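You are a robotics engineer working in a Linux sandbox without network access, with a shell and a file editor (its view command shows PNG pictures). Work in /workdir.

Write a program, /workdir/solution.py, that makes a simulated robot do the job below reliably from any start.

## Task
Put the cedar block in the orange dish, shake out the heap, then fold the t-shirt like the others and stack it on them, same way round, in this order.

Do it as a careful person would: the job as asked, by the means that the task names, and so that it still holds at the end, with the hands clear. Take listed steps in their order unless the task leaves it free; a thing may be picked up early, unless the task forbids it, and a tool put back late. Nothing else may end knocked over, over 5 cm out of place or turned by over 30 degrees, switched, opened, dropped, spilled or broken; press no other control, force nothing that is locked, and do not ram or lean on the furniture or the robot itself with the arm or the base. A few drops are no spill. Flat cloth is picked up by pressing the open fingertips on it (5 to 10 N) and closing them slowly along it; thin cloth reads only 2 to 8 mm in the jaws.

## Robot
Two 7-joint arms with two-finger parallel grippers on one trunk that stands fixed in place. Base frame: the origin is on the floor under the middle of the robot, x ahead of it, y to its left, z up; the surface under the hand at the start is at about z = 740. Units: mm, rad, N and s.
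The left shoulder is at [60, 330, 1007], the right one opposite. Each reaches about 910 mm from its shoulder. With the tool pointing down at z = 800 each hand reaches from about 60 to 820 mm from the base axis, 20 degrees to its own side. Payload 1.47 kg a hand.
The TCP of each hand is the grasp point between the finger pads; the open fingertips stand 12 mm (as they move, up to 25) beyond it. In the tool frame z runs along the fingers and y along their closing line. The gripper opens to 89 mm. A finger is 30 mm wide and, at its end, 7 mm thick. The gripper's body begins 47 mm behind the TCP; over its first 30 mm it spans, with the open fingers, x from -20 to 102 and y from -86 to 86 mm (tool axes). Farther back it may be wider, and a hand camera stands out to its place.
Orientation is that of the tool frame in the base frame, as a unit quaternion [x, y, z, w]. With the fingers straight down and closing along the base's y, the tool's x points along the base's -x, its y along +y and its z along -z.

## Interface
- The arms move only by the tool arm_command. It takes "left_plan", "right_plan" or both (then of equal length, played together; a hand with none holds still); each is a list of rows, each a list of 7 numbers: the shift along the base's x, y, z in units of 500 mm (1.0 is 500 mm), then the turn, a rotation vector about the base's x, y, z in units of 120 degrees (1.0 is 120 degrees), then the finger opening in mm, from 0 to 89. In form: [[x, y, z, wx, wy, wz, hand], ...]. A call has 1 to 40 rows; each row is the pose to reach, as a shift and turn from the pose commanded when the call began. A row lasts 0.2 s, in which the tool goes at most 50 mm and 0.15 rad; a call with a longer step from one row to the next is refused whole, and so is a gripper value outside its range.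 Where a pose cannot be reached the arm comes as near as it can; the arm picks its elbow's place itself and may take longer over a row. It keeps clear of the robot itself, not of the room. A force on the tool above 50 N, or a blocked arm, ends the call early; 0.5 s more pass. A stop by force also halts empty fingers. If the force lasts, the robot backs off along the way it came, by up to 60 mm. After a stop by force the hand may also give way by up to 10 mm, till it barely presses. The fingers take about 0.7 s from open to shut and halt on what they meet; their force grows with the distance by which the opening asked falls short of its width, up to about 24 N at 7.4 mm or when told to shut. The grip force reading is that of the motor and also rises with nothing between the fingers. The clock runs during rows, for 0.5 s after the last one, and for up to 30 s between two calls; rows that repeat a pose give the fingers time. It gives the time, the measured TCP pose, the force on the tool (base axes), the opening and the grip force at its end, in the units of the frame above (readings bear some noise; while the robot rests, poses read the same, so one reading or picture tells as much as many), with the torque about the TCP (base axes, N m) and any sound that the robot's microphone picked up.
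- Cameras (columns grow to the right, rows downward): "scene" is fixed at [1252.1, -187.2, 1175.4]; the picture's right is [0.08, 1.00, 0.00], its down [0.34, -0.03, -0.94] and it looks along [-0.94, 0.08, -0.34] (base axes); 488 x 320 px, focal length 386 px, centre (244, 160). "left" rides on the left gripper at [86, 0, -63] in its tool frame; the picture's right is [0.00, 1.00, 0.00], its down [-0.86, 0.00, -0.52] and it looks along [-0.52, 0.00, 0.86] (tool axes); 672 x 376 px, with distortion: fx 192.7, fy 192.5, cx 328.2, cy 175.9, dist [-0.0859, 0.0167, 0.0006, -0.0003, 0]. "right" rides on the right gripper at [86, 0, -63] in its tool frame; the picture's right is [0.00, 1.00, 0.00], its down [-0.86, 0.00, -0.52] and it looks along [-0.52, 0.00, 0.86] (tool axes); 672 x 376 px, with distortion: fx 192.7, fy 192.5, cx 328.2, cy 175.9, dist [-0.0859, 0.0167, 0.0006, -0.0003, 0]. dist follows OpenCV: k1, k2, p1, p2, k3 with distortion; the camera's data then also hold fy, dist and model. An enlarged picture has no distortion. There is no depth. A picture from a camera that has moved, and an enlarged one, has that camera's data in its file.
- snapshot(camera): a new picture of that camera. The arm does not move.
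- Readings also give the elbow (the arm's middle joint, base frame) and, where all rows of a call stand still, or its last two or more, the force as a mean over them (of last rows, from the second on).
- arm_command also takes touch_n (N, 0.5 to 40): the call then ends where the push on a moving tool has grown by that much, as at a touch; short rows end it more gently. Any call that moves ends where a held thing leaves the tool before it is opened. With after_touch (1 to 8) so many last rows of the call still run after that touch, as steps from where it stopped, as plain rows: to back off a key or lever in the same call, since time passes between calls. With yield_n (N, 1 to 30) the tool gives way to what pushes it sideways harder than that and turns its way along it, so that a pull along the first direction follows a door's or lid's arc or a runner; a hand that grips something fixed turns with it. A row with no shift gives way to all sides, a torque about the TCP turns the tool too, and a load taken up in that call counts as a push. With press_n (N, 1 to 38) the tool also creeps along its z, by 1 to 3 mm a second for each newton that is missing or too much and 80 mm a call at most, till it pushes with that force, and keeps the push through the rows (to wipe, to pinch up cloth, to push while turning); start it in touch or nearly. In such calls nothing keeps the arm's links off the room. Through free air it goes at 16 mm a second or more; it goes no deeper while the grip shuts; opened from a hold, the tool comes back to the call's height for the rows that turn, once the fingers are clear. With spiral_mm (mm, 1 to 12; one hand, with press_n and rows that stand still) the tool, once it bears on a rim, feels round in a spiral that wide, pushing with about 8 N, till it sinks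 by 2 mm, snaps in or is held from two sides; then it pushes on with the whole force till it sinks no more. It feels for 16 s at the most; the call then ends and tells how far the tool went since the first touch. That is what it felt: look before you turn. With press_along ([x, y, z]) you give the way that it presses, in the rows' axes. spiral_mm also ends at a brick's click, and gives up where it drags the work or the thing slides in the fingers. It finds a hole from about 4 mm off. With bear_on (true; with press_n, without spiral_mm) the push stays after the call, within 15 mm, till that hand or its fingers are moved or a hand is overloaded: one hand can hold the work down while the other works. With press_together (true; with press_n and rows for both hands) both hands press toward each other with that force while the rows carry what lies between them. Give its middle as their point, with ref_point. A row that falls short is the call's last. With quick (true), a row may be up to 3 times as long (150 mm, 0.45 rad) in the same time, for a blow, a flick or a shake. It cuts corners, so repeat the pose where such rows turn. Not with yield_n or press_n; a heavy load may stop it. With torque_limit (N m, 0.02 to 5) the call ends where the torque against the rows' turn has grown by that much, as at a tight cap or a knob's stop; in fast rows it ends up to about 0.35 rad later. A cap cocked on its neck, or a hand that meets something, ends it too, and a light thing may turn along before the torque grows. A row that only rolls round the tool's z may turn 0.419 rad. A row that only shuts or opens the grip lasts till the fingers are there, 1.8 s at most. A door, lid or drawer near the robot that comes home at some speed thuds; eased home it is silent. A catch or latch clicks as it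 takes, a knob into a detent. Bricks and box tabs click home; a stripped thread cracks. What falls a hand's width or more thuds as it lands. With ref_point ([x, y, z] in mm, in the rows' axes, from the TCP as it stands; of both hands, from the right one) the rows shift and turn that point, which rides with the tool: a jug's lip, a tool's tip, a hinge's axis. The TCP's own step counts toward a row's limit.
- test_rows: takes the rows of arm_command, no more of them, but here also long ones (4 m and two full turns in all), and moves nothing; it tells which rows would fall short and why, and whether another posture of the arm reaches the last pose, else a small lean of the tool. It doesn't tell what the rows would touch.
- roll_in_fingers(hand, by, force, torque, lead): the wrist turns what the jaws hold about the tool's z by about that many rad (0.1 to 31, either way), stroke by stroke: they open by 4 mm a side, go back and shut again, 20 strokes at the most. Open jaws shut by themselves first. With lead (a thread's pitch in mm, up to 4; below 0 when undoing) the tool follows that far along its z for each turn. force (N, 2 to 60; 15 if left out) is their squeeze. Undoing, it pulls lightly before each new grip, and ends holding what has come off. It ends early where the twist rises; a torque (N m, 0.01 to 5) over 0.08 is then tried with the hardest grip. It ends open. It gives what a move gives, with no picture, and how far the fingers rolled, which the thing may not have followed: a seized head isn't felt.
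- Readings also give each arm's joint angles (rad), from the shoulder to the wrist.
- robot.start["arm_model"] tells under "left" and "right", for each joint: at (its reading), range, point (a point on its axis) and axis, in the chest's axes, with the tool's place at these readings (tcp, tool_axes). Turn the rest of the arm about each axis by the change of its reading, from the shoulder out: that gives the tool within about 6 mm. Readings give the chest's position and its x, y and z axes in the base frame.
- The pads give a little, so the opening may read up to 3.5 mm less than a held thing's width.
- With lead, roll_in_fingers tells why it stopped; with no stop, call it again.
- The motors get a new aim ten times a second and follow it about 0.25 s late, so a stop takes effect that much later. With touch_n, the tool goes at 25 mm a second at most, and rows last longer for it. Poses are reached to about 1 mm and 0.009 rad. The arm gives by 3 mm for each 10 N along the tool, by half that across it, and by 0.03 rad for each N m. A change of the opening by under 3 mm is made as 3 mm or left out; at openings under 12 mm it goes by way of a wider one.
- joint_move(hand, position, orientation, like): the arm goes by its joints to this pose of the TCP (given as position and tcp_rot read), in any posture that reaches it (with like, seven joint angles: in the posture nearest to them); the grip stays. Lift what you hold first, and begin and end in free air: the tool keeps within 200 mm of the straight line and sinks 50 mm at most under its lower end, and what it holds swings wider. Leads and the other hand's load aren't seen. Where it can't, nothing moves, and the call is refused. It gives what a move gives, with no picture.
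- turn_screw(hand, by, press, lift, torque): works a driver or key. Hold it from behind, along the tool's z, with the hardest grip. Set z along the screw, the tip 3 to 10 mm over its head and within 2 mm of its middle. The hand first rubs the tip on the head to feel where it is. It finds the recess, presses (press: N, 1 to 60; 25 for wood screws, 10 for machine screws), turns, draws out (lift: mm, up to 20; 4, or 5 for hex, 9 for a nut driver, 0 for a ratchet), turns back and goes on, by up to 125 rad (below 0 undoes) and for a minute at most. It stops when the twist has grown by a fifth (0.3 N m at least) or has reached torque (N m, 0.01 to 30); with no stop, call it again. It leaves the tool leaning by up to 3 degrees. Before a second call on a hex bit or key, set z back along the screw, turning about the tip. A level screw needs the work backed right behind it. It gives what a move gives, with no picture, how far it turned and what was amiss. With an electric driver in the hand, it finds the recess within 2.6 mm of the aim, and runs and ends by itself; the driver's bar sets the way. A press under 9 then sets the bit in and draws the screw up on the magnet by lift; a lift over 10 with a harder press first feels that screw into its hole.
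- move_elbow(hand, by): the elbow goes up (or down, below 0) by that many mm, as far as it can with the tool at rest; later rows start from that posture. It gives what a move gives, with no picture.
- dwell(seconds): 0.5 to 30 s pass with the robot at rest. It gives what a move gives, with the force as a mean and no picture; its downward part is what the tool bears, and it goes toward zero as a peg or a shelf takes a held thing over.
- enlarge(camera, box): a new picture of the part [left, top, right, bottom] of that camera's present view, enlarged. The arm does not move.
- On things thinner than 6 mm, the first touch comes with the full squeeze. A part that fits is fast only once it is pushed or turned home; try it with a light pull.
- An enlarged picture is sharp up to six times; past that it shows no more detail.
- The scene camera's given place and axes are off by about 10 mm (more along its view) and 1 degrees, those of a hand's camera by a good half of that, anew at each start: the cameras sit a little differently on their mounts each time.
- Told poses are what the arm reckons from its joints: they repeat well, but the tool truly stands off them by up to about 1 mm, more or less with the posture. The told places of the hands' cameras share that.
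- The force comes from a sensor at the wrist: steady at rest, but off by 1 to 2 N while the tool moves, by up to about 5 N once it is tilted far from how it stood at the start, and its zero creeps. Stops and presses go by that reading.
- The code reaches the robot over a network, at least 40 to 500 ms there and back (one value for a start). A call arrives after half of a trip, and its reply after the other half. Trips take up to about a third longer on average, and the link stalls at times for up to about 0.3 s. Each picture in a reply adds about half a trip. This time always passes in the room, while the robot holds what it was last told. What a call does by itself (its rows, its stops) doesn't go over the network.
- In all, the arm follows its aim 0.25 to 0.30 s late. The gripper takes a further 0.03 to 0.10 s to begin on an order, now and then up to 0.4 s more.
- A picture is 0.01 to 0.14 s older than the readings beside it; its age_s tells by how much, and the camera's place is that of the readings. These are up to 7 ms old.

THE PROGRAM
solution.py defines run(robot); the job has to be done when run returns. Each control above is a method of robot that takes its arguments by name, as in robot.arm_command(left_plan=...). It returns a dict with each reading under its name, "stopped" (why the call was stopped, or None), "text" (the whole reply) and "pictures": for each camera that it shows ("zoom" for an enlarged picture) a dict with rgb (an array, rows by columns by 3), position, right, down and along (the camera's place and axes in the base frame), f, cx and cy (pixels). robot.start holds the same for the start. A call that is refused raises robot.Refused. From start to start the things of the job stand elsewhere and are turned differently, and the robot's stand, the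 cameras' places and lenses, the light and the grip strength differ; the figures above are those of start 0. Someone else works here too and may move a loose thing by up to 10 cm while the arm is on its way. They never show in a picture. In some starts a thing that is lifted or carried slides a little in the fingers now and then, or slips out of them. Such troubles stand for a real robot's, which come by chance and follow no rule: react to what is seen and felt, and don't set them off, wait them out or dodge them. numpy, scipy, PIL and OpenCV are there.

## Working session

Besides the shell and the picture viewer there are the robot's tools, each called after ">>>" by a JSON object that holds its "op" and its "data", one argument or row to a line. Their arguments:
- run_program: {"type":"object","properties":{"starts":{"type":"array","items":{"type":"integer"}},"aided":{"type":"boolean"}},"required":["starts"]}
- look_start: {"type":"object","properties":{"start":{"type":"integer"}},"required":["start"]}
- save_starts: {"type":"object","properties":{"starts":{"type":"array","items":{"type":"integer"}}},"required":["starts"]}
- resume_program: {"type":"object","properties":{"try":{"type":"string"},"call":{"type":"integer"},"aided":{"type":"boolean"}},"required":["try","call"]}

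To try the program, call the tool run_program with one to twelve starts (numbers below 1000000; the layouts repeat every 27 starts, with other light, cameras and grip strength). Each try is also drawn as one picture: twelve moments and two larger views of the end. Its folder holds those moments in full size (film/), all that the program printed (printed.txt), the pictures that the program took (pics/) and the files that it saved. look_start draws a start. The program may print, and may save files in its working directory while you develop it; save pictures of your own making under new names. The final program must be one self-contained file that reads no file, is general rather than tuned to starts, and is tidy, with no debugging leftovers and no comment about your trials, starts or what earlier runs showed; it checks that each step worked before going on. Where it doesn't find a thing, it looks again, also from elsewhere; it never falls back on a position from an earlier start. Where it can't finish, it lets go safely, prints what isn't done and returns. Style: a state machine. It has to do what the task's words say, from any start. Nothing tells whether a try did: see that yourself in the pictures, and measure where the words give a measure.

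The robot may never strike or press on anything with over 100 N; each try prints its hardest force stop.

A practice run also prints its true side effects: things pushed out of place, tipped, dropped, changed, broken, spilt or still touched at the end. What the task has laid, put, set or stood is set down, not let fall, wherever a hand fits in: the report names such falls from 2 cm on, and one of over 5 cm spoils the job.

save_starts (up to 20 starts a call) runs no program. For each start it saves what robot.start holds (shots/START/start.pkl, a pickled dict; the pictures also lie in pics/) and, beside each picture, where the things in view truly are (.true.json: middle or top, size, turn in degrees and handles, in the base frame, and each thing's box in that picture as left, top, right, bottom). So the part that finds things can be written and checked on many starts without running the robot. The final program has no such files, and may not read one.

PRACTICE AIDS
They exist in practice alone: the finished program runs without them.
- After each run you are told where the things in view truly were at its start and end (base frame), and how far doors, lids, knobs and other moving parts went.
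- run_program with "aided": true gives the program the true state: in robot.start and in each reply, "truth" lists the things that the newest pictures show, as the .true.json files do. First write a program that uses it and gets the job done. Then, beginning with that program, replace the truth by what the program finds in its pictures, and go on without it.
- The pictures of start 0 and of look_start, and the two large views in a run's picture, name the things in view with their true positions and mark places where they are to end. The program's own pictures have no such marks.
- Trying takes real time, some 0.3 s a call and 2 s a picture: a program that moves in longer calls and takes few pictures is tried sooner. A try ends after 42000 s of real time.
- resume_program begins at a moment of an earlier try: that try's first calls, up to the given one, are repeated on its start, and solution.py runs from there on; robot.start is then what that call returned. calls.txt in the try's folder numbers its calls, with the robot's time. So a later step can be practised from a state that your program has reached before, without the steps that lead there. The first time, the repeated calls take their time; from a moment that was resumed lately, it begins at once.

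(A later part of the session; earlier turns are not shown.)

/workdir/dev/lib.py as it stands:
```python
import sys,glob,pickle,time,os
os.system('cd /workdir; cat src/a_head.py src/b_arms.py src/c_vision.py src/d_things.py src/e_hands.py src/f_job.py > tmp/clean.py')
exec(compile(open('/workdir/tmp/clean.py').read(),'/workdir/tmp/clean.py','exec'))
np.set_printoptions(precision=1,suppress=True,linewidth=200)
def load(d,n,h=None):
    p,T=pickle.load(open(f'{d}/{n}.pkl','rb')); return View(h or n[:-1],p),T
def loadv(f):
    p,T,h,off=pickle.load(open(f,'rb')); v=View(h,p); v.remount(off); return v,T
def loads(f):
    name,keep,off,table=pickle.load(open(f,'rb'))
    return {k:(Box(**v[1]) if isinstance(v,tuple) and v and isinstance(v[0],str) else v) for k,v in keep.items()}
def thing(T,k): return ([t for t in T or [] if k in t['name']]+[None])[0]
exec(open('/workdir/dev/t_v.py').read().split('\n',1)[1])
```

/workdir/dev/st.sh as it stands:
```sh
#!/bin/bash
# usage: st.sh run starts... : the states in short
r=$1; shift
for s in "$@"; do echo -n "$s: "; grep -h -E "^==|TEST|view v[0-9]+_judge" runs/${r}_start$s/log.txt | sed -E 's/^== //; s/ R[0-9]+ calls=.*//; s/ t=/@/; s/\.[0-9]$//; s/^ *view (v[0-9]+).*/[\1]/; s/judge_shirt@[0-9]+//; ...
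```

```bash
cd /workdir && cat src/c_vision.py src/d_things.py
```

```text
# ---------------------------------------------------------------- pictures

TABLE_TINT = (-0.2, 0.09)


def tints(rgb):
    """Logarithms of red over green, of blue over green and of the brightness."""
    red, green, blue = cv2.split(np.log(cv2.GaussianBlur(rgb.astype(np.float32), (0, 0), 0.8) + 8))
    return red - green, blue - green, np.maximum(red, green)


def without_cast(rgb):
    """The picture with its colours balanced on the table top."""
    warm, cold, light = tints(rgb)
    table = (cold - warm > 0.03) & (warm > -0.45) & (warm < -0.03) & (cold > -0.1) & (light > math.log(70))
    if table.mean() < 0.04:
        return rgb
    gains = np.exp([TABLE_TINT[0] - np.median(warm[table]), 0.0, TABLE_TINT[1] - np.median(cold[table])])
    return np.clip((rgb + 8.0) * gains - 8, 0, 255).astype(np.uint8)


class View:
    """An undistorted picture with the place and the axes of its camera."""

    def __init__(self, hand, picture):
        self.hand, self.rgb = hand, without_cast(picture["rgb"])
        self.focal, self.centre = picture["f"], np.array([picture["cx"], picture["cy"]]) - 0.5
        self.told_place = np.array(picture["position"], float)
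        self.told_axes = np.array([picture["right"], picture["down"], picture["along"]], float)
        self.remount(np.zeros(6))

    def remount(self, offset):
        """Correct the camera by a shift and a turn in its own axes."""
        self.place = self.told_place + offset[:3] @ self.told_axes
        self.axes = Rotation.from_rotvec(offset[3:], degrees=True).as_matrix() @ self.told_axes

    def ground(self, pixels, z=TABLE):
        """Where the rays through the pixels meet the level z."""
        rays = np.c_[(pixels - self.centre) / self.focal, np.ones(len(pixels))] @ self.axes
        return self.place[:2] + rays[:, :2] * ((z - self.place[2]) / np.minimum(rays[:, 2:], -0.05))

    def pixels(self, points, z):
        rays = (np.insert(points, 2, z, axis=-1) - self.place) @ self.axes.T
        return self.centre + self.focal * rays[..., :2] / np.maximum(rays[..., 2:], 1.0)

    def shows_whole(self, outline, z):
        """Whether the outline keeps clear of the picture's frame and of the open fingers."""
        pixels = self.pixels(outline, z)
        above_fingers = pixels[:, 1] < self.centre[1] + 0.19 * self.focal
        return bool(((pixels > 4).all(axis=1) & (pixels[:, 0] < self.rgb.shape[1] - 5) & above_fingers).all())

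    def overhead(self, middle, radius, z, scale=1.0):
        """The level z around a place as a map: columns run along x and rows along y."""
        steps = np.arange(-radius, radius, scale)
        pixels = self.pixels(np.dstack(np.meshgrid(middle[0] + steps, middle[1] + steps)), z)
        rgb = cv2.remap(self.rgb, np.clip(pixels, -9, 9999).astype(np.float32), None, cv2.INTER_LINEAR)
        return Map(rgb, np.asarray(middle) - radius, scale)


class Colours:
    """Masks of the things in a picture, by hue and saturation."""

    def __init__(self, rgb):
        warm, cold, light = tints(rgb)
        hue, strength = np.degrees(np.arctan2(cold, warm)), np.hypot(warm, cold)
        lit = light > math.log(48)
        self.table = lit & (cold - warm > 0.12) & (warm > -0.5) & (warm < -0.04) & (cold > -0.03)
        self.shirt = lit & (warm > 0.08) & (hue > -4) & (hue < 60)
        self.pile = lit & (warm < -0.52) & (abs(cold) < 0.3)
        self.block = lit & (strength > 0.5) & (hue > -42) & (hue < -14)
        self.dish = lit & (strength > 0.6) & (hue > -68) & (hue <= -42)
        self.white = (light > math.log(120)) & (strength < 0.19) & (abs(cold - warm) < 0.22)
        self.yellow = (light > math.log(130)) & (cold < -0.25) & (abs(warm) < -0.6 * cold)


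class Map(Colours):
    """A picture redrawn as seen from straight above."""

    def __init__(self, rgb, origin, scale):
        super().__init__(rgb)
        self.rgb, self.origin, self.scale = rgb, origin, scale

    def points(self, mask):
        return self.origin + self.scale * np.argwhere(mask)[:, ::-1]

    def within(self, outline):
        cells = np.round((outline - self.origin) / self.scale).astype(np.int32)
        return cv2.fillPoly(np.zeros(self.rgb.shape[:2], np.uint8), [cells], 1) > 0

    def patches(self, mask, least_area, gap=3.0, thin=3.0):
        """Outlines of the mask's patches, the largest first, without narrow gaps and thin parts."""
        mask = mask.astype(np.uint8)
        for operation, size in ((cv2.MORPH_CLOSE, gap), (cv2.MORPH_OPEN, thin)):
            mask = cv2.morphologyEx(mask, operation, cv2.getStructuringElement(cv2.MORPH_ELLIPSE, (int(size / self.scale) | 1,) * 2))
        found = [self.origin + self.scale * c[:, 0] for c in cv2.findContours(mask, cv2.RETR_EXTERNAL, cv2.CHAIN_APPROX_NONE)[0]]
        return sorted((c for c in found if area(c) >= least_area), key=area, reverse=True)

    def daisy(self, outline):
        """The middle of the print on a shirt with this outline: a yellow dot among white petals."""
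        hull = cv2.convexHull(outline.astype(np.float32))[:, 0]
        for dot in self.patches(self.yellow, 50, thin=4):
            middle = dot.mean(axis=0)
            if area(dot) < 700 and depth_in(hull, middle) > -10 and (self.white & self.disc(middle, 26)).sum() * self.scale ** 2 > 600:
                return middle
        return None

    def disc(self, middle, radius):
        return self.within(middle + radius * np.array([direction(a) for a in range(0, 360, 15)]))


def area(outline):
    return cv2.contourArea(outline.astype(np.float32))


def depth_in(outline, point):
    """How far the point lies inside the outline; below zero it lies outside."""
    return cv2.pointPolygonTest(outline.astype(np.float32), (float(point[0]), float(point[1])), True)


@dataclass(frozen=True)
class Box:
    """A rectangle on the table; also a frame with u along its axis and v to the left of that."""
    middle: np.ndarray
    axis: np.ndarray
    length: float = 0.0
    width: float = 0.0

    @staticmethod
    def around(points):
        middle, (a, b), angle = cv2.minAreaRect(np.asarray(points, np.float32))
        return Box(np.array(middle), direction(angle if a >= b else angle + 90), max(a, b), min(a, b))

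    def world(self, u, v=0.0):
        return self.middle + np.multiply.outer(u, self.axis) + np.multiply.outer(v, left_of(self.axis))

    def local(self, points):
        return (np.asarray(points) - self.middle) @ np.array([self.axis, left_of(self.axis)]).T

    def corners(self, margin=0.0):
        return self.world(np.array([1, 1, -1, -1]) * (self.length / 2 + margin), np.array([1, -1, -1, 1]) * (self.width / 2 + margin))

    def beyond(self, points):
        """How far the points lie outside the nearest side; below zero they lie inside."""
        return (abs(self.local(points)) - [self.length / 2, self.width / 2]).max(axis=-1)


def table_rim(view):
    """Places on the border of the table top, to a fraction of a pixel."""
    window = np.ones((7, 7), np.uint8)
    mask = cv2.morphologyEx(Colours(view.rgb).table.astype(np.uint8), cv2.MORPH_OPEN, window)
    blue = cv2.GaussianBlur(view.rgb[..., 2].astype(np.float32) - view.rgb[..., 0], (0, 0), 0.9)
    high, low = cv2.dilate(blue, window), cv2.erode(blue, window)
    level = blue - (high + low) / 2
    border = (cv2.morphologyEx(mask, cv2.MORPH_GRADIENT, window[:5, :5]) > 0) & (high - low > 20) & (low > -35)
    found = []
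    for step in ((1, 0), (0, 1)):
        beside = np.roll(level, (-step[1], -step[0]), (0, 1))
        rows, columns = np.nonzero((border & (level * beside < 0))[:-1, :-1])
        part = level[rows, columns] / (level - beside)[rows, columns]
        found.append(np.c_[columns, rows] + np.outer(part, step))
    rim = np.vstack(found)[::2]
    return rim[np.linalg.norm(view.ground(rim) - view.place[:2], axis=1) < 900]


def rough_table(views):
    maps = [view.overhead((550, 0), 1400, TABLE, 8.0) for view in views]
    patches = maps[0].patches(sum(m.table.astype(int) for m in maps) >= 2, 2e5, thin=24)
    if not patches:
        raise GiveUp("the table is not in view")
    return Box.around(patches[0])


def calibrate(views):
    """The offsets of the hand cameras that make the table's edges coincide in all views, and the table."""
    rims, rough = [table_rim(view) for view in views], rough_table(views)
    start = np.array([*np.zeros(12), *rough.middle, heading(rough.axis), rough.length, rough.width])
    spread = np.array([5, 5, 5, 0.5, 0.5, 0.5] * 2 + [200, 200, 20, 200, 200])

    def unpack(x):
        return dict(zip(HANDS, x[:12].reshape(2, 6))), Box(x[12:14], direction(x[14]), x[15], x[16])

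    def misses(x, chosen):
        offsets, table = unpack(x)
        for view, rim in zip(views, chosen):
            view.remount(offsets[view.hand])
            points = view.ground(rim)
            reach = np.hypot(np.linalg.norm(points - view.place[:2], axis=1), view.place[2] - TABLE)
            yield table.beyond(points) * (500 / reach) ** 2

    x = start
    for gate in (30.0, 12.0, 5.0, 2.5):
        chosen = [rim[abs(miss) < gate] for rim, miss in zip(rims, misses(x, rims))]
        x = least_squares(lambda y: np.r_[np.concatenate(list(misses(y, chosen))), 2 * (y - start) / spread],
                          x, x_scale=spread, loss="soft_l1", f_scale=gate / 3, max_nfev=15).x
    offsets, table = unpack(x)
    for view in views:
        view.remount(offsets[view.hand])
    return offsets, table


# ---------------------------------------------------------------- things

BLOCK_HEIGHT = 20.0
# Half the outline of the flat t-shirt: u runs from the hem to the collar, v to the side.
HEM_CORNER, ARMPIT, CUFF_LOW, CUFF_TIP = np.array([(0.0, 159.0), (252.0, 160.0), (255.0, 200.0), (333.0, 241.0)])
SHOULDER_POINT, COLLAR_TIP, NAPE = np.array([(390.0, 128.0), (433.0, 52.0), (422.0, 0.0)])
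FOLDED_LENGTH, FOLDED_WIDTH = 228.0, 188.0


def find_dish(view, near):
    top = view.overhead(near, 200, TABLE + 11)
    for outline in top.patches(top.dish | top.block, 1500, gap=7):
        box = Box.around(outline)
        if 100 < box.length < 140 and 72 < box.width < 108 and (top.dish & top.within(outline)).sum() > 500:
            return box
    return None


def find_block(view, near, support):
    top = view.overhead(near, 200, support + 0.7 * BLOCK_HEIGHT)
    for rough in top.patches(top.block, 900, thin=15):
        # Shadows in the dish have the block's hue, but less blue.
        blue = top.rgb[..., 2]
        wood = top.block & (blue > 0.68 * np.percentile(blue[top.within(rough)], 70))
        for outline in top.patches(wood & top.within(rough), 900, gap=5, thin=15)[:1]:
            box = Box.around(outline)
            if box.length < 100 and box.width < 58 and view.shows_whole(outline, support):
                return box
    return None


def find_pile(view, near, level):
    """The pile's top shirt, with the axis pointing to its collar, away from its print."""
    top = view.overhead(near, 260, level - 5)
    for outline in top.patches(top.pile, 20000, gap=7)[:1]:
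        box = Box.around(outline)
        daisy = top.daisy(outline)
        if daisy is not None and view.shows_whole(outline, level) and box.length > box.width + 10:
            return replace(box, axis=-box.axis * np.sign(box.local(daisy)[0]))
    return None


class Cloth:
    """The t-shirt as it is seen from above."""

    def __init__(self, top, outline, daisy=None):
        self.top, self.outline, self.daisy = top, outline, daisy
        self.middle = top.points(top.within(outline)).mean(axis=0)

    @staticmethod
    def find(view, near, level):
        top = view.overhead(near, 460, level, 1.5)
        for outline in top.patches(top.shirt, 8000, gap=8)[:1]:
            daisy = top.daisy(outline)
            if daisy is not None:
                outline = top.patches(top.shirt | top.disc(daisy, 46) & (top.white | top.yellow), 8000, gap=8)[0]
            if view.shows_whole(outline, level):
                return Cloth(top, outline, daisy)
        return None

    def hull(self):
        return cv2.convexHull(self.outline.astype(np.float32), returnPoints=False)[:, 0]

    def farthest_corners(self, including=None):
        """Indices of the two points of the outline that lie farthest apart, by hand; one of them may be given."""
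        hull = self.hull()
        firsts = hull if including is None else [including]
        pair = max(((i, j) for i in firsts for j in hull), key=lambda pair: distance(*self.outline[list(pair)]))
        return dict(zip(HANDS, sorted(pair, key=lambda i: -self.outline[i] @ (0.3, 1.0))))

    def edges_at(self, index):
        """The two edges that leave a corner, each as its direction and how far it runs straight."""
        edges = []
        for way in (1, -1):
            run = np.roll(self.outline, -index, axis=0)[::way][2:] - self.outline[index]
            reach = np.linalg.norm(run, axis=1)
            along = unit(run[np.argmax(reach > 30)])
            edges.append((along, reach[np.argmax(abs(run @ left_of(along)) > 10)]))
        return edges

    def hem(self):
        """The hem as a frame with its axis pointing into the shirt, if it lies straight with both corners free."""
        best, least = None, 45.0
        hull = np.sort(self.hull())
        for i in hull:
            run = np.roll(self.outline, -i, axis=0)
            for j in (hull - i) % len(run):
                width = distance(run[0], run[j])
                if not 270 < width < 345 or j * self.top.scale > 1.4 * width:
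                    continue
                across = left_of(unit(run[j] - run[0]))
                frame = Box((run[0] + run[j]) / 2, across * np.sign(across @ (self.middle - run[0])), 0.0, width)
                sides = np.array([self.sides(frame, u, 15) for u in (40, 100)])
                fault = np.percentile(abs(frame.local(run[:j])[:, 0]), 90) + abs(abs(sides) - width / 2).max()
                fault += 0.2 * abs(width - 2 * HEM_CORNER[1])
                if fault < least:
                    best, least = frame, fault
        return best

    def sides(self, frame, u, span=20):
        """The v of the left and the right border around a place along the frame's axis."""
        local = frame.local(self.outline)
        near = local[abs(local[:, 0] - u) < span, 1]
        if len(near) < 2:
            return 0.0, 0.0
        middle = (near.max() + near.min()) / 2
        return float(np.median(near[near >= middle])), float(np.median(near[near <= middle]))

    def ends(self, frame, v=0.0, span=25):
        """The u of the near and the far border around a place across the frame's axis."""
        right, left = self.sides(Box(frame.middle, left_of(frame.axis)), v, span)
        return -right, -left

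    def lying_open(self):
        """The frame of the shirt, from the middle of its hem to its collar, if its body lies flat."""
        def strewn(*corners):
            return np.vstack([np.linspace(a, b, int(distance(a, b) / 12), endpoint=False) for a, b in zip(corners, corners[1:])])

        half = np.vstack([strewn((0, 0), HEM_CORNER, ARMPIT - (30, 0)), strewn(SHOULDER_POINT, COLLAR_TIP, NAPE)])
        pattern = np.vstack([half, half * (1, -1)])
        nearest = cKDTree(self.outline)

        def misses(x):
            return nearest.query(Box(x[:2], direction(x[2])).world(*pattern.T))[0]

        guesses = [np.array([*(self.middle - 215 * direction(a)), a]) for a in range(0, 360, 8)]
        guesses = sorted(guesses, key=lambda x: misses(x).mean())[:4]
        fit = min((least_squares(misses, x, loss="soft_l1", f_scale=4, diff_step=1e-3) for x in guesses), key=lambda f: f.cost)
        if fit.fun.mean() > 8 or np.percentile(fit.fun, 95) > 24:
            return None
        return Box(fit.x[:2], direction(fit.x[2]), 0.0, 2 * HEM_CORNER[1])

    def outermost(self, frame, toward):
        """Index of the outline's point that lies farthest in a direction of the frame."""
        return int(np.argmax(frame.local(self.outline) @ toward))

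    def collar(self, frame):
        """The place midway between the two tips of the collar."""
        return self.outline[[self.outermost(frame, (1, slant)) for slant in (0.3, -0.3)]].mean(axis=0)

    def cuff(self, frame, side):
        """As much of a cuff as shows, and where that belongs on the flat shirt.

        Both are frames that run up the cuff from its lower corner. None if the sleeve is hidden.
        """
        local = frame.local(self.outline) * (1, side)
        sleeve = (local[:, 0] > ARMPIT[0] - 14) & (local[:, 1] > ARMPIT[1] + 8)
        if sleeve.sum() < 15:
            return None
        low, high = (self.outline[sleeve][np.argmax(local[sleeve] @ toward)] for toward in ((-1, 1), (0.7, 1)))
        flat_low, flat_high = (frame.world(u, side * v) for u, v in (CUFF_LOW, CUFF_TIP))
        shown = float(np.clip(distance(low, high), 30, distance(flat_low, flat_high)))
        along = unit(high - low) if distance(low, high) > 20 else frame.axis
        return Box(low, along, shown), Box(flat_low, unit(flat_high - flat_low), shown)

    def packet(self, axis):
        """The folded shirt as a box whose axis, which is roughly known, points from its fold to its collar."""
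        box = Box(self.middle, axis)
        for _ in range(4):
            skew = (np.mean(self.sides(box, 45)) - np.mean(self.sides(box, -55))) / 100
            slant = (self.ends(box, -50)[0] - self.ends(box, 50)[0]) / 100
            box = Box(self.middle, unit(box.axis + (skew + slant) / 2 * left_of(box.axis)))
        left, right = self.sides(box, -10, 70)
        fold, collar = self.ends(box, 0, 60)[0], box.local(self.outline)[:, 0].max()
        return Box(box.world((fold + collar) / 2, (left + right) / 2), box.axis, collar - fold, left - right)

    def is_neat(self, packet):
        """Whether the folded shirt has the size of the others, with nothing sticking out."""
        return (max(abs(packet.length - FOLDED_LENGTH), abs(packet.width - FOLDED_WIDTH)) < 25
                and packet.beyond(self.outline).max() < 18)

    def covers(self, pile):
        """Whether the folded shirt's edges lie along those of the pile."""
        local = pile.local(self.outline)
        ends = [local[:, 0].max(), *(self.ends(pile, v)[0] for v in (-45, 45))]
        sides = [self.sides(pile, u) for u in (-65, 0, 50)]
        return (abs(np.abs(ends) - FOLDED_LENGTH / 2).max() < 24 and abs(np.abs(sides) - FOLDED_WIDTH / 2).max() < 24
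                and replace(pile, length=FOLDED_LENGTH, width=FOLDED_WIDTH).beyond(self.outline).max() < 25)


class Eyes:
    """Looks for things with the hand cameras."""

    CAMERA_FROM_TIP = np.array([86.0, 0.0, -88.0])
    CLEAR_VIEW_TILT = 14.0        # between the fingers and the middle of what they leave free
    WIDE, CLOSE = [0, 0, 672, 376], [104, 0, 568, 261]

    def __init__(self, robot, arms):
        self.robot, self.arms = robot, arms
        self.offsets = {hand: np.zeros(6) for hand in HANDS}
        self.table, self.wide_views = None, []

    def vantage(self, hand, target, height, yaw):
        """A pose from which the camera sees the target from as nearly above as the arm allows."""
        outward = direction(azimuth(hand, target))
        for back in range(0, 700, 20):
            lean = math.degrees(math.atan2(back, height)) * outward - self.CLEAR_VIEW_TILT * direction(yaw)
            pose = Pose(target - back * outward, TABLE + height, yaw_near(hand, target, yaw, 360), lean, OPEN)
            offset = pose.rotation().apply(self.CAMERA_FROM_TIP)
            pose = pose.shifted(-offset[:2], -offset[2])
            if stretch(hand, pose) < LONGEST:
                break
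        return pose

    def picture(self, hand, box):
        view = View(hand, self.robot.enlarge(camera=hand, box=box)["pictures"]["zoom"])
        view.remount(self.offsets[hand])
        return view

    def sweep(self):
        """Take wide views of all the table, from several places and sides."""
        def stand(hand, x, y, height, turn):
            target = np.array([x, y * SIDE[hand]])
            return self.vantage(hand, target, height, azimuth(hand, target) + SIDE[hand] * turn)

        self.wide_views = []
        for place in ((560, 330, 520, 180), (330, 330, 480, 270), (480, 600, 480, 180)):
            self.arms.approach({hand: stand(hand, *place) for hand in HANDS})
            self.wide_views += [self.picture(hand, self.WIDE) for hand in HANDS]
        for hand in HANDS:
            self.arms.make_room(hand)
            for place in ((520, 60, 520, 180), (380, 60, 380, 70)):
                self.arms.approach({hand: stand(hand, *place)})
                self.wide_views.append(self.picture(hand, self.WIDE))

    def survey(self):
        self.sweep()
        self.offsets, self.table = calibrate(self.wide_views)

    def spot(self, colour, views):
        """Roughly where the largest patch of a colour lies on the table, by the view nearest above it."""
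        found = []
        for view in views:
            top = view.overhead(self.table.middle, 700, TABLE + 20, 4.0)
            patches = [p for p in top.patches(getattr(top, colour), 600, gap=12, thin=12) if self.table.beyond(p.mean(axis=0)) < 40]
            found += [(distance(p.mean(axis=0), view.place[:2]) / area(p) ** 0.25, p.mean(axis=0)) for p in patches[:1]]
        return min(found, key=lambda entry: entry[0])[1] if found else None

    def locate(self, colour, find, near=None, height=420.0, hand=None):
        """Look closely at a thing; where it isn't seen well, look again from elsewhere."""
        near = self.spot(colour, self.wide_views) if near is None else near
        for turn, higher in ((0, 0), (0, 60), (50, 40), (-50, 40), (0, 100)):
            if near is None:
                self.sweep()
                near = self.spot(colour, self.wide_views)
            if near is None:
                break
            looking = hand if hand and not higher else nearer_hand(near)
            self.arms.make_room(looking)
            self.arms.approach({looking: self.vantage(looking, near, height + higher, 180 + turn)})
            thing = find(self.picture(looking, self.CLOSE), near)
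            if thing is not None:
                return thing
            near = self.spot(colour, [self.picture(looking, self.WIDE)])
        raise GiveUp(f"the {colour} was not found")
```

```bash
cd /workdir && cat src/z_debug.py dev/v8.py; dev/st.sh 026 147 148 149 150 151 152 153 154 155 156 157 158
```

```text
# ======== development only
import pickle, time, os, re, traceback
START = int((re.findall(r"start(\d+)", os.getcwd()) or [0])[0])
CAP = {"loosen": 260, "take_heap": 280, "lay_flat": 300, "swap_sides": 280, "fold_in_half": 420, "stack": 470}
T0 = time.time(); STATE = {"n": 0, "truth": None, "name": ""}
def log(*a):
    with open("log.txt", "a") as f: print(*a, file=f)
def fmt(p): return str(np.round(p.vector()).astype(int).tolist()).replace(" ", "")
def shirt_truth(T):
    t = [t for t in T or [] if "pink" in t["name"]]
    return {k: t[0][k] for k in ("own_corners", "neck", "lies_open", "top_z")} if t else None
_note0 = Arms._note
def _note(self, r, grips):
    _note0(self, r, grips)
    log(f"  t={r['time']:.1f} R{time.time()-T0:.0f}", *[f"{h[0]}{fmt(self.pose[h])} w{self.width(h)} F{np.round(r[h+'_contact_force']).astype(int).tolist()} J{np.round(r[h+'_joint angles'][:3],1).tolist()}".replace(', ',',') for h in (grips or HANDS)],
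        (r["stopped"] or "")[:75], *[l[:200] for l in r["text"].split("\n") if "reach" in l or "Sound" in l or "sound" in l])
Arms._note = _note
def _picture(self, hand, box):
    r = self.robot.enlarge(camera=hand, box=box); p = r["pictures"]["zoom"]
    view = View(hand, p); view.remount(self.offsets[hand])
    STATE["n"] += 1; name = f"v{STATE['n']:02d}_{STATE['name']}"
    if box != self.WIDE or self.table is not None:
        pickle.dump((p, r.get("truth"), hand, self.offsets[hand]), open(name + ".pkl", "wb")); log("  view", name, hand, shirt_truth(r.get("truth")) or "")
    return view
Eyes.picture = _picture
def _wrap(name):
    f = getattr(Job, name)
    def g(self):
        STATE["name"] = name; STATE["n"] += 1
        log(f"== {name} t={self.arms.reply['time']:.1f} R{time.time()-T0:.0f} calls={STATE.get('calls')}")
        keep = {k: v for k, v in vars(self).items() if k not in ("arms", "hands", "eyes", "cloth") and not callable(v)}
        keep = {k: (("Box", vars(v)) if isinstance(v, Box) else v) for k, v in keep.items()}
        pickle.dump((name, keep, self.eyes.offsets, self.eyes.table and vars(self.eyes.table)), open(f"s{STATE['n']:02d}_{name}.state", "wb"))
        if self.arms.reply["time"] > CAP.get(name, 9999): raise GiveUp("time cap")
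        return f(self)
    g.__name__ = name; setattr(Job, name, g)
for _n in [n for n, f in vars(Job).items() if callable(f) and f.__code__.co_argcount == 1 and not f.__code__.co_flags & 4 and not n.startswith(("see_", "_")) and n not in ("is_laid", "next_flap", "leave_off", "tray_is_away", "lowest_corner", "hanging_in_folds")]: _wrap(_n)
class Counted:
    def __init__(s, r): s.r = r; s.start = r.start; s.Refused = r.Refused; STATE["calls"] = 0
    def __getattr__(s, n):
        def f(**k):
            STATE["calls"] += 1
            return getattr(s.r, n)(**k)
        return f
def restore(job, path):
    name, keep, job.eyes.offsets, table = pickle.load(open(path, "rb"))
    job.eyes.table = Box(**table)
    for k, v in keep.items(): setattr(job, k, Box(**v[1]) if isinstance(v, tuple) and v and isinstance(v[0], str) else v)
    for h in HANDS:
        if job.arms.reply[h + "_gripper_force"] > 10: job.arms.pose[h] = job.arms.pose[h].but(grip=0.0)
    return getattr(job, name)
def _packet(self, axis, f=Cloth.packet):
    b = f(self, axis); log("  packet", b.middle.round(), round(heading(b.axis), 1), round(b.length), round(b.width), "out", round(b.beyond(self.outline).max())); return b
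Cloth.packet = _packet
_run0 = run
def run(robot):
    if "setup" in globals(): setup()
    if "resume" in globals(): return resume(Job(Counted(robot)))
    _run0(Counted(robot))
CAP.clear(); CAP.update({"loosen": 760, "take_heap": 800, "lay_flat": 820, "swap_sides": 760, "rehang": 760, "spread_sleeves": 700, "fold_in_half": 800, "stack": 860})
def once(state, instead, when=lambda following: True, before=None):
    f = getattr(Job, state)
    def g(self):
        following = f(self)
        if not STATE.get(state + instead) and when(following and following.__name__):
            STATE[state + instead] = True; log("  TEST", instead, "; verdict was", following and following.__name__)
            if before: before()
            return getattr(self, instead)
        return following
    g.__name__ = state; setattr(Job, state, g)
if START in (147, 148, 149): once("check_stack", "loosen", before=lambda: CAP.update(spread_sleeves=0))
if START in (150, 151): once("line_up", "loosen")
if START in (152, 153): once("judge_shirt", "swap_sides", lambda n: n == "spread_sleeves")
if START in (157, 158): once("judge_shirt", "loosen")
if START in (147, 150): once("spread_sleeves", "lay_flat")
FAULT = {154: ("lay_flat", 3, 3, "right"), 155: ("fold_in_half", 17, 9, "left"), 156: ("stack", 4, 2, "right")}.get(START)
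_move = Arms.move
def _faulty(self, ways, *a, **k):
    if FAULT and not STATE.get("faulted") and STATE["name"] == FAULT[0] and "press_n" not in k and self.holding(*ways):
        n, keep, hand = len(next(iter(ways.values()))), FAULT[2], FAULT[3]
        if n == FAULT[1] and len(ways) == 2 and all(w[-1].grip == 0 for w in ways.values()) and max(w[-1].z for w in ways.values()) > TABLE + 24:
            STATE["faulted"] = True; log("  TEST DROP", hand)
            _move(self, {h: w[:keep] for h, w in ways.items()}, *a, **k)
            _move(self, {hand: [self.pose[hand].but(grip=40.0)]}, rest=3)
            _move(self, {hand: [self.pose[hand].but(grip=0.0)]})
            return False
    return _move(self, ways, *a, **k)
Arms.move = _faulty
147:  take shake [v25] lay_flat@130 [v28] sp !lay_flat~spread_sleeves lay_flat@189 [v33] sp sp sp sp fs fs fs fs fs fold_in_half@362 line_up@389 loosen@402 trail [v58] rehang@443 trail [v62] take shake [v67] take shake [v72] lay_flat@566 [v75] sp sp fs fs fs fs fs fold_in_half@712 line_up@737 line_up@764 line_up@791 stack@801 check_stack@828 !loosen~None loosen@835 return_tray@839 return_tray@861 
148:  take shake [v25] lay_flat@102 trail [v29] take shake [v34] take shake [v39] lay_flat@227 [v42] take shake [v47] take shake [v52] take shake [v57] rehang@374 trail [v61] take shake trail [v67] take shake [v72] take shake [v77] take shake [v82] rehang@574 trail [v86] take shake [v91] take shake [v96] lay_flat@693 [v99] sp return_tray@731 
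149:  take take shake [v27] lay_flat@116 [v30] sp sp fs fs fs fs fs fold_in_half@240 line_up@261 line_up@286 stack@296 check_stack@319 !loosen~None loosen@323 trail [v57] lay_flat@359 [v60] take shake [v65] take shake [v70] lay_flat@454 [v73] swap_sides@487 trail [v77] take shake [v82] take shake [v87] lay_flat@590 [v90] sp return_tray@625 
150:  take shake [v25] lay_flat@101 [v28] sp !lay_flat~spread_sleeves lay_flat@144 [v33] sp sp fs fs fs fs fs fold_in_half@277 line_up@298 !loosen~loosen loosen@307 trail [v54] rehang@348 trail [v58] take shake [v63] take shake [v68] lay_flat@446 [v71] sp sp sp sp fs fs fs fs fs fold_in_half@604 line_up@627 line_up@653 line_up@687 stack@696 check_stack@718 return_tray@725 return_tray@746 
151:  take take shake [v27] lay_flat@109 [v30] sp sp fs fs fs fs fs fold_in_half@229 line_up@245 !loosen~line_up loosen@272 trail [v51] rehang@305 trail [v55] take shake [v60] lay_flat@361 [v63] sp sp fs fs fs fs fs fold_in_half@470 line_up@492 line_up@517 stack@526 check_stack@547 return_tray@555 
152:  take shake [v25] lay_flat@91 [v28] !swap_sides~spread_sleeves swap_sides@126 trail [v32] take shake [v37] take shake [v42] lay_flat@216 [v45] swap_sides@247 trail [v49] take shake [v54] take shake [v59] take shake [v64] rehang@388 trail [v68] take shake [v73] take shake [v78] lay_flat@477 [v81] swap_sides@506 trail [v85] take shake [v90] take shake [v95] take shake [v100] rehang@645 trail [v104] take take shake [v111] take shake [v116] lay_flat@766 [v119] swap_sides@799 return_tray@802 
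153:  take shake [v25] lay_flat@106 [v28] !swap_sides~spread_sleeves swap_sides@147 trail [v32] take shake [v37] take shake [v42] lay_flat@244 [v45] swap_sides@277 trail [v49] take shake [v54] take shake [v59] lay_flat@378 [v62] sp sp sp sp fs fs fs fs fs fold_in_half@540 line_up@563 line_up@589 stack@604 check_stack@628 return_tray@636 
154:  take shake [v25] lay_flat@92 !DROP right trail [v29] take shake [v34] take shake [v39] lay_flat@205 [v42] sp sp fs fs fs fs fs fold_in_half@310 line_up@325 line_up@347 line_up@366 stack@373 check_stack@393 return_tray@400 return_tray@416 
155:  take shake [v25] lay_flat@106 [v28] take shake [v33] lay_flat@179 [v36] sp sp fs fs fs fs fs fold_in_half@312 !DROP left trail [v52] rehang@357 trail [v56] take shake [v61] take shake trail [v67] take shake [v72] take shake [v77] rehang@540 trail [v81] take shake [v86] take shake [v91] lay_flat@634 [v94] swap_sides@664 trail [v98] take shake [v103] take shake [v108] lay_flat@769 [v111] sp return_tray@805 
156:  take shake [v25] lay_flat@115 [v28] sp sp fs fs fs fs fs fold_in_half@253 line_up@274 line_up@299 line_up@324 stack@333 !DROP right trail [v54] rehang@372 trail [v58] take shake [v63] take shake [v68] lay_flat@476 [v71] lay_flat@514 [v74] take shake [v79] take shake [v84] lay_flat@636 [v87] sp sp sp return_tray@713 return_tray@729 
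157:  take take shake [v27] !loosen~lay_flat loosen@132 trail [v32] rehang@161 trail [v36] take shake [v41] take shake [v46] take shake trail [v52] take shake [v57] rehang@335 trail [v61] take shake [v66] take take shake [v73] take shake [v78] rehang@476 trail [v82] take shake [v87] take shake [v92] lay_flat@563 [v95] sp [v99] lay_flat@613 [v102] sp sp sp sp fs fs fs fs fs fold_in_half@758 trail [v122] rehang@803 return_tray@805 
158:  take shake [v25] !loosen~lay_flat loosen@94 trail [v30] rehang@132 trail [v34] take shake [v39] take shake [v44] lay_flat@240 [v47] sp sp fs fs fs fs fs fold_in_half@360 line_up@378 line_up@402 line_up@425 stack@431 check_stack@453 return_tray@460 return_tray@477 
```

```bash
cd /workdir && cat dev/zm.py dev/seq.py; ls runs/026 | head; ls runs/026/*147* | head -100
```

```text
# usage: zm.py run start:view[,view] ... ; close views of the upper half, R and SC by env
exec(open('/workdir/dev/seq.py').read().split("if __name__")[0])
ims=[]; R=float(os.environ.get('R',150)); sc=float(os.environ.get('SC',0.7)); off=np.array(eval(os.environ.get('OFF','(0,0)')))
for a in sys.argv[2:]:
    s,vs=a.split(':'); c=None
    for k in vs.split(','):
        f=glob.glob(f'runs/{sys.argv[1]}_start{s}/v{k}_*.pkl')[0]; v,T=loadv(f)
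        if c is None or os.environ.get('EACH'): c=centre(v)+off
        ims.append(show(v.overhead(c,R,float(os.environ.get('Z',745)),sc),txt=f'{s} v{k}'))
tiles(ims,int(os.environ.get('COLS',4)))
# usage: seq.py run starts... : overhead shirt views in order
exec(open('/workdir/dev/lib.py').read())
def shirt_views(d,skip=('survey','find_block')):
    for f in sorted(glob.glob(d+'/v*.pkl'),key=lambda f:int(os.path.basename(f)[1:].split('_')[0])):
        if any(k in f for k in skip): continue
        v,T=loadv(f)
        if v.focal<200: continue
        yield os.path.basename(f)[:-4],v,T
def centre(v):
    top=v.overhead(v.ground(v.centre[None]-(0,60))[0],500,745,5.0); P=top.patches(top.shirt,12000,10,10)
    return Box.around(P[0]).middle if P and v.shows_whole(P[0],745) else None
if __name__=='__main__':
    run=sys.argv[1]; pat=os.environ.get('PAT','').split(','); N=int(os.environ.get('N',6)); sc=float(os.environ.get('SC',2)); R=float(os.environ.get('R',270)); ims=[]; COLS=int(os.environ.get('COLS',N))
    for s in sys.argv[2:]:
        row=[]
        for n,v,T in shirt_views(f'runs/{run}_start{s}'):
            if not any(p in n for p in pat): continue
            c=centre(v)
            if c is None: continue
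            row.append(show(v.overhead(c,R,float(os.environ.get('Z',745)),sc),txt=f'{s} {n}'))
        row=row[int(os.environ.get('SKIP',0)):][:N]
        ims+=row+[np.zeros((10,10,3),'u1')]*(-len(row)%COLS)
    tiles(ims,COLS)ls: cannot access 'runs/026': No such file or directory
ls: cannot access 'runs/026/*147*': No such file or directory
```

```bash
cd /workdir && PAT=judge,spread,fold_sides,line_up SKIP=1 N=14 COLS=7 SC=2.1 R=270 python3 dev/seq.py 026 147 150
```

```text
(no output)
```

View /workdir/tmp/m.png

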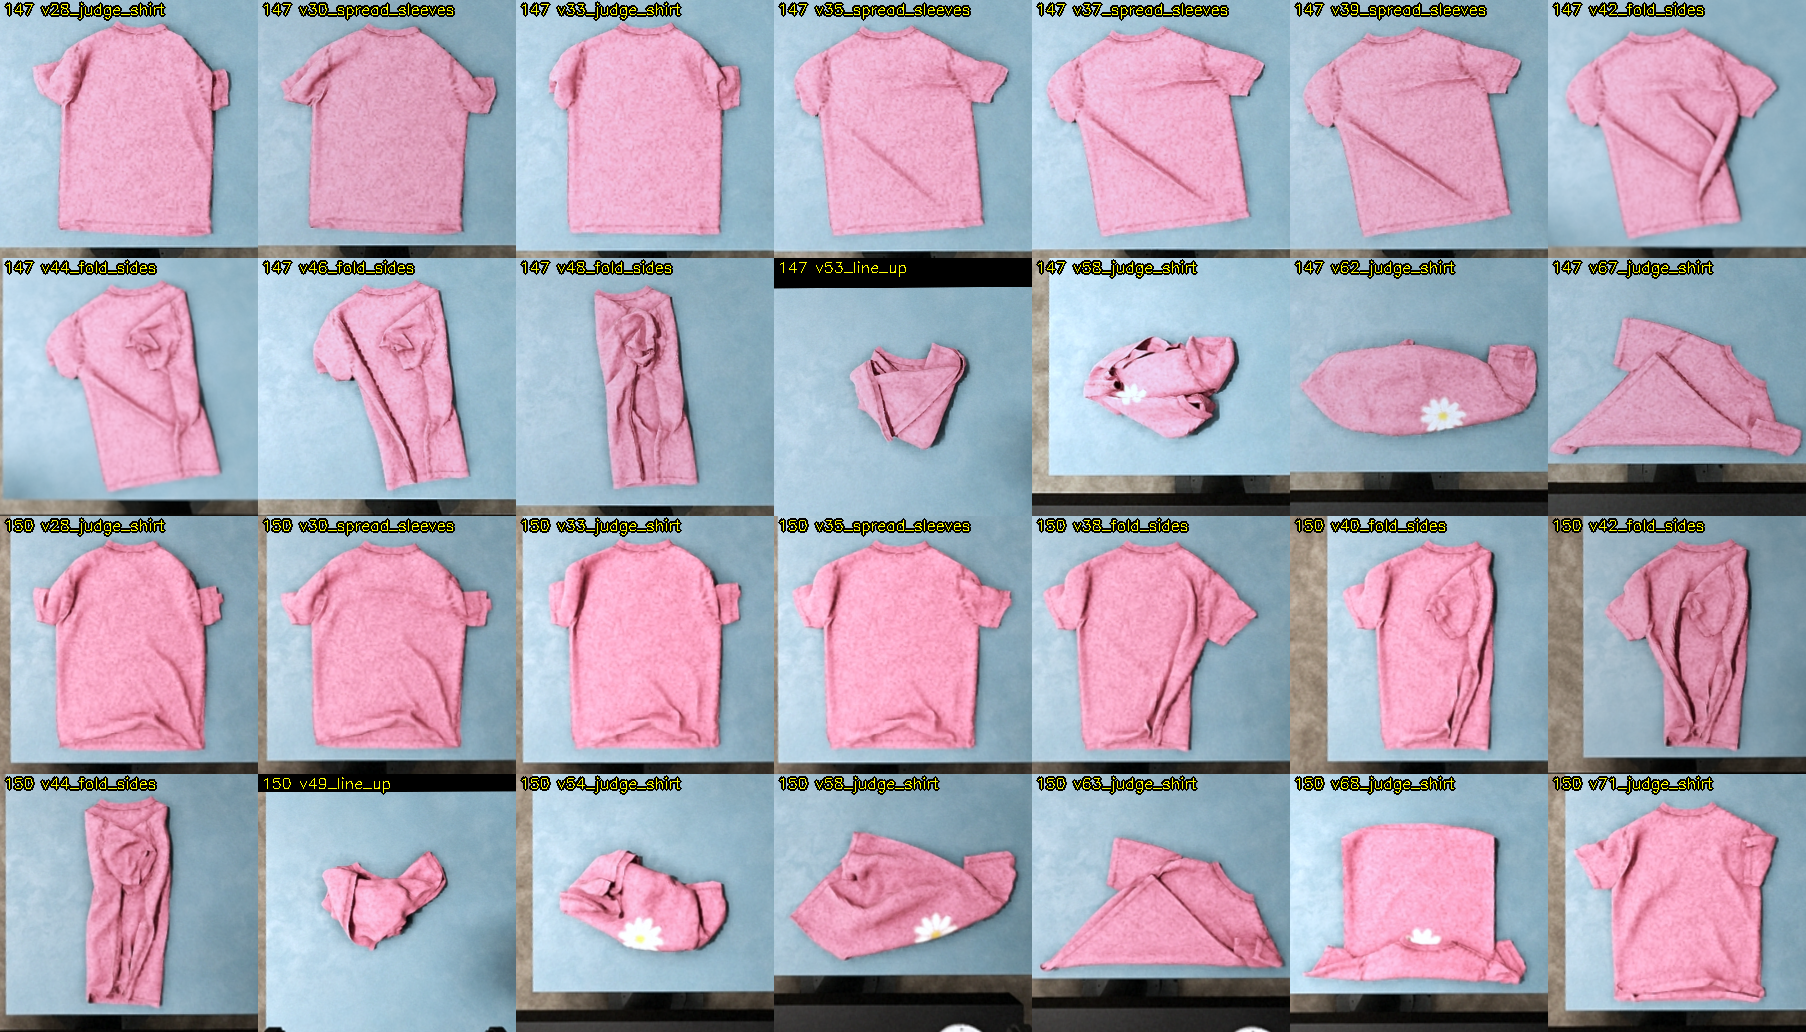

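```bash
cd /workdir && for s in 147 150 151 157; do echo "--- $s"; awk '/== fold_in_half/{c++} c==1{print} /packet/&&c==1{exit}' runs/026_start$s/log.txt | cut -c1-260 | head -24; done
```

```text
--- 147
== fold_in_half t=362.9 R5186 calls=150
  t=367.2 R5199 l[429,111,900,281,0,0,40] w39.6 F[0,0,0] J[0.8,-0.1,-0.3] r[278,-53,901,-259,0,0,40] w39.6 F[0,1,0] J[0.8,-0.3,0.1] 
  t=368.9 R5205 l[429,111,783,281,0,0,40] w39.6 F[0,0,0] J[0.8,0.1,-0.2] r[278,-52,782,-259,0,0,40] w39.6 F[0,0,0] J[0.8,-0.1,0.2] 
  t=371.4 R5266 l[429,111,745,281,0,0,40] w39.6 F[0,1,4] J[0.8,0.2,-0.2] r[278,-52,743,-259,0,0,40] w39.6 F[0,0,2] J[0.7,0.1,0.2] 
  t=379.2 R5608 l[431,110,745,281,1,-1,0] w8.0 F[2,0,7] J[0.8,0.2,-0.2] r[280,-50,744,-259,1,0,0] w6.8 F[1,0,6] J[0.7,0.1,0.2] 
  t=384.7 R5814 l[613,175,762,281,-1,1,0] w3.6 F[0,0,1] J[0.5,0.6,-0.3] r[657,-47,763,-259,-1,0,0] w2.7 F[0,1,0] J[0.5,0.9,-0.0] 
  t=386.9 R5902 l[661,185,807,281,-1,1,22] w21.6 F[0,0,0] J[0.4,0.7,-0.3] r[704,-39,808,-259,3,1,22] w21.6 F[-1,0,0] J[0.4,1.0,-0.0] 
  t=389.2 R5923 l[648,253,878,281,-1,1,22] w21.6 F[0,0,0] J[0.4,0.5,-0.3] r[718,-107,880,-259,3,1,22] w21.6 F[0,0,0] J[0.3,0.8,-0.0] 
== line_up t=389.2 R5923 calls=157
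  t=392.8 R5934 l[320,540,1130,200,0,0,89] w88.7 F[0,0,0] J[0.3,-0.6,-0.6] 
  t=396.4 R5944 r[355,-449,1052,-180,14,0,89] w88.7 F[0,1,0] J[0.1,-0.8,-0.4] 
  view v52_line_up right {'own_corners': [[708.0, 10.0, 742.0], [514.0, 100.0, 788.0], [599.0, 68.0, 765.0], [579.0, 119.0, 746.0]], 'neck': [682.0, 74.0, 742.0], 'lies_open': 0.23, 'top_z': 798.0}
  t=399.4 R5955 r[320,-540,1130,-200,0,0,89] w88.7 F[0,1,0] J[0.0,-0.5,-0.5] 
  t=402.9 R5967 l[522,68,1083,180,14,0,89] w88.7 F[1,0,0] J[0.6,-0.0,-0.0] 
  view v53_line_up left {'own_corners': [[708.0, 10.0, 742.0], [514.0, 100.0, 788.0], [599.0, 68.0, 765.0], [579.0, 119.0, 746.0]], 'neck': [682.0, 74.0, 742.0], 'lies_open': 0.23, 'top_z': 798.0}
  packet [610.  69.] 8.3 201 196 out 35
--- 150
== fold_in_half t=277.0 R4103 calls=132
  t=280.0 R4111 l[447,-16,900,271,0,0,40] w40.5 F[-1,0,0] J[0.7,0.2,0.0] r[255,-148,900,-269,0,0,40] w40.5 F[0,0,0] J[0.6,-0.7,0.2] 
  t=281.5 R4117 l[448,-17,783,271,0,0,40] w40.5 F[-1,0,0] J[0.7,0.4,0.0] r[254,-147,783,-269,0,0,40] w40.5 F[0,0,0] J[0.6,-0.4,0.2] 
  t=282.8 R4143 l[449,-17,744,271,0,0,40] w40.0 F[0,0,2] J[0.7,0.5,0.0] r[255,-147,744,-269,0,0,40] w40.5 F[-1,0,2] J[0.5,-0.2,0.3] 
  t=290.6 R4438 l[449,-19,744,271,0,0,0] w7.6 F[-2,0,8] J[0.7,0.5,0.0] r[257,-145,743,-270,0,0,0] w3.2 F[1,-1,7] J[0.5,-0.2,0.2] 
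  t=295.0 R4601 l[633,31,763,271,0,0,0] w6.4 F[0,-1,1] J[0.5,0.8,-0.0] r[634,-207,762,-269,0,0,0] w2.8 F[0,1,0] J[0.2,0.6,-0.0] 
  t=296.9 R4676 l[681,32,808,271,0,0,22] w21.6 F[-1,0,0] J[0.5,0.9,-0.1] r[682,-206,808,-269,0,0,22] w22.0 F[0,0,0] J[0.2,0.7,-0.0] 
  t=298.9 R4696 l[681,101,879,271,0,0,22] w21.6 F[-1,0,0] J[0.4,0.7,-0.1] r[682,-275,879,-269,0,0,22] w22.0 F[0,0,0] J[0.1,0.6,-0.1] 
== line_up t=298.9 R4696 calls=139
  t=302.2 R4709 l[320,541,1129,200,0,0,89] w88.8 F[-1,0,0] J[0.0,-0.5,-0.5] 
  t=304.8 R4717 r[335,-684,1054,-180,14,0,89] w88.8 F[0,-1,-1] J[-0.3,-0.3,-0.7] 
  view v48_line_up right {'own_corners': [[710.0, -176.0, 752.0], [504.0, -51.0, 741.0], [584.0, -75.0, 755.0], [588.0, 12.0, 764.0]], 'neck': [660.0, -68.0, 742.0], 'lies_open': 0.21, 'top_z': 800.0}
  t=307.6 R4727 r[517,-85,1084,-180,14,0,89] w88.8 F[0,0,0] J[0.0,-0.1,0.5] 
  view v49_line_up right {'own_corners': [[710.0, -176.0, 752.0], [504.0, -51.0, 741.0], [584.0, -75.0, 755.0], [588.0, 12.0, 764.0]], 'neck': [660.0, -68.0, 742.0], 'lies_open': 0.21, 'top_z': 800.0}
  packet [629. -63.] 35.1 184 179 out 53
--- 151
== fold_in_half t=229.2 R3369 calls=119
  t=231.9 R3378 l[259,82,900,272,0,0,40] w39.8 F[0,0,0] J[0.5,-0.5,0.4] r[261,-47,900,-268,0,0,40] w39.8 F[0,0,0] J[0.6,-0.4,0.4] 
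  t=233.4 R3383 l[260,82,782,272,0,0,40] w39.8 F[0,0,0] J[0.5,-0.2,0.5] r[261,-45,784,-268,0,0,40] w39.8 F[-1,0,0] J[0.5,-0.1,0.4] 
  t=234.6 R3408 l[260,82,745,272,0,0,40] w40.2 F[0,0,2] J[0.4,-0.1,0.5] r[262,-46,744,-268,0,0,40] w39.8 F[0,0,3] J[0.5,0.0,0.4] 
  t=237.7 R3535 l[261,80,744,272,0,0,0] w2.3 F[1,0,7] J[0.4,-0.0,0.5] r[264,-45,744,-268,0,0,0] w2.7 F[1,0,6] J[0.5,0.0,0.4] 
  t=242.1 R3697 l[631,90,762,272,0,0,0] w2.3 F[0,0,0] J[0.3,0.7,0.2] r[635,-40,762,-268,0,0,0] w2.7 F[0,0,0] J[0.3,0.8,0.2] 
  t=243.9 R3749 l[679,93,808,272,0,0,22] w21.4 F[0,0,0] J[0.3,0.8,0.2] r[684,-39,808,-268,0,0,22] w21.4 F[0,0,0] J[0.4,0.9,0.2] 
  t=245.8 R3754 l[677,162,879,272,0,0,22] w21.4 F[0,0,0] J[0.2,0.7,0.2] r[686,-108,879,-268,0,0,22] w21.4 F[0,0,-1] J[0.3,0.8,0.1] 
== line_up t=245.8 R3754 calls=126
  t=248.2 R3762 l[320,540,1130,200,0,0,89] w88.9 F[0,0,0] J[-0.3,-0.5,-0.3] 
  t=251.6 R3773 r[346,-377,1053,-180,14,0,89] w88.5 F[0,0,-1] J[0.0,-0.9,-0.1] 
  view v45_line_up right {'own_corners': [[655.0, 20.0, 746.0], [659.0, 53.0, 746.0], [579.0, -4.0, 757.0], [565.0, 70.0, 756.0]], 'neck': [668.0, 23.0, 742.0], 'lies_open': 0.24, 'top_z': 787.0}
  t=253.4 R3781 r[320,-540,1131,-200,0,0,89] w88.5 F[0,0,0] J[-0.1,-0.5,-0.4] 
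  t=256.7 R3791 l[522,25,1084,180,14,0,89] w88.9 F[-1,-1,0] J[0.1,0.1,0.6] 
  view v46_line_up left {'own_corners': [[655.0, 20.0, 746.0], [659.0, 53.0, 746.0], [579.0, -4.0, 757.0], [565.0, 70.0, 756.0]], 'neck': [668.0, 23.0, 742.0], 'lies_open': 0.24, 'top_z': 787.0}
  packet [569.  22.] 1.1 217 177 out 7
--- 157
== fold_in_half t=758.4 R12908 calls=363
  t=761.6 R12916 l[234,415,900,284,0,0,40] w40.0 F[0,0,0] J[-0.8,-1.1,0.3] r[267,288,901,-255,0,0,40] w39.7 F[0,0,0] J[1.0,0.7,0.4] 
  t=764.0 R12924 l[234,415,783,285,0,0,40] w40.0 F[0,0,0] J[0.3,-1.3,-1.1] r[268,288,783,-256,0,0,40] w39.7 F[0,0,1] J[1.0,0.8,0.3] 
  t=765.1 R12939 l[234,415,743,284,0,0,40] w40.0 F[1,0,1] J[0.4,-1.2,-1.4] r[266,289,744,-256,0,0,40] w39.7 F[-1,0,4] J[1.0,0.9,0.3] 
  t=773.0 R13096 l[236,416,743,285,0,0,0] w6.7 F[1,1,7] J[0.4,-1.2,-1.4] r[268,290,743,-256,0,0,0] w2.4 F[0,-1,8] J[1.0,0.9,0.3] 
  t=777.5 R13189 l[585,492,806,284,0,0,0] w3.2 F[0,0,0] J[1.8,-0.9,-1.9] r[609,362,813,-256,26,32,0] w2.4 F[0,0,0] J[0.8,1.4,0.2]  right hand out of reach, approached as far as the arm can: row 15 (row 15: the arm is stretched; short by 12.0 mm and 0.017 rad)
== lay_trailing t=777.5 R13189 calls=368
  t=779.8 R13235 r[610,361,812,-256,26,32,89] w88.8 F[0,0,0] J[0.8,1.5,0.2] 
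  t=783.7 R13309 r[319,-540,1130,-200,0,0,89] w88.8 F[0,0,0] J[-0.4,-0.5,-0.2] 
  t=788.6 R13394 l[421,191,1240,180,0,0,0] w2.9 F[1,0,0] J[2.2,-0.5,-1.1] 
  t=790.3 R13420 l[420,190,1240,180,0,0,0] w2.9 F[1,0,0] J[2.2,-0.5,-1.1] 
  t=794.5 R13491 l[420,690,752,180,0,0,0] w2.9 F[0,0,1] J[1.2,-1.7,-1.4] 
  t=796.3 R13516 l[420,718,798,180,0,0,22] w22.1 F[0,0,0] J[1.2,-1.6,-1.4] 
== judge_shirt t=796.3 R13516 calls=374
  t=797.6 R13519 l[420,718,950,180,0,0,22] w22.1 F[0,0,0] J[1.3,-1.4,-1.1] 
  t=801.4 R13529 l[421,718,951,180,0,0,22] w22.1 F[0,0,0] J[-1.0,0.2,0.2] r[319,-540,1130,-200,0,0,89] w88.8 F[0,0,0] J[-0.4,-0.5,-0.2] 
  t=803.5 R13535 l[357,435,1194,180,14,0,89] w88.8 F[1,0,0] J[-0.9,-0.7,0.2] 
  view v122_judge_shirt left {'own_corners': [[345.0, 480.0, 742.0], [393.0, 656.0, 742.0], [435.0, 367.0, 757.0], [397.0, 307.0, 741.0]], 'neck': [529.0, 252.0, 759.0], 'lies_open': 0.45, 'top_z': 787.0}
== rehang t=803.5 R13537 calls=378
  t=805.5 R13542 l[320,540,1129,200,0,0,89] w88.8 F[0,0,0] J[-1.0,-0.5,0.2] 
== return_tray t=805.5 R13542 calls=379
```

```bash
cd /workdir && EACH=1 R=260 SC=1.15 COLS=4 python3 dev/zm.py 026 147:48,50,53 150:44,46,49 157:117,119 2>&1 | tail -3; ls runs/026_start147/v5* runs/026_start150/v4* runs/026_start157/v1[12]*
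```

```text
    f=glob.glob(f'runs/{sys.argv[1]}_start{s}/v{k}_*.pkl')[0]; v,T=loadv(f)
      ~~~~~~~~~~~~~~~~~~~~~~~~~~~~~~~~~~~~~~~~~~~~~~~~~~~~^^^
IndexError: list index out of range
runs/026_start147/v52_line_up.pkl
runs/026_start147/v53_line_up.pkl
runs/026_start147/v55_loosen.pkl
runs/026_start147/v58_judge_shirt.pkl
runs/026_start150/v40_fold_sides.pkl
runs/026_start150/v42_fold_sides.pkl
runs/026_start150/v44_fold_sides.pkl
runs/026_start150/v48_line_up.pkl
runs/026_start150/v49_line_up.pkl
runs/026_start157/v111_fold_sides.pkl
runs/026_start157/v113_fold_sides.pkl
runs/026_start157/v115_fold_sides.pkl
runs/026_start157/v117_fold_sides.pkl
runs/026_start157/v122_judge_shirt.pkl
runs/026_start157/v12_survey.pkl
```

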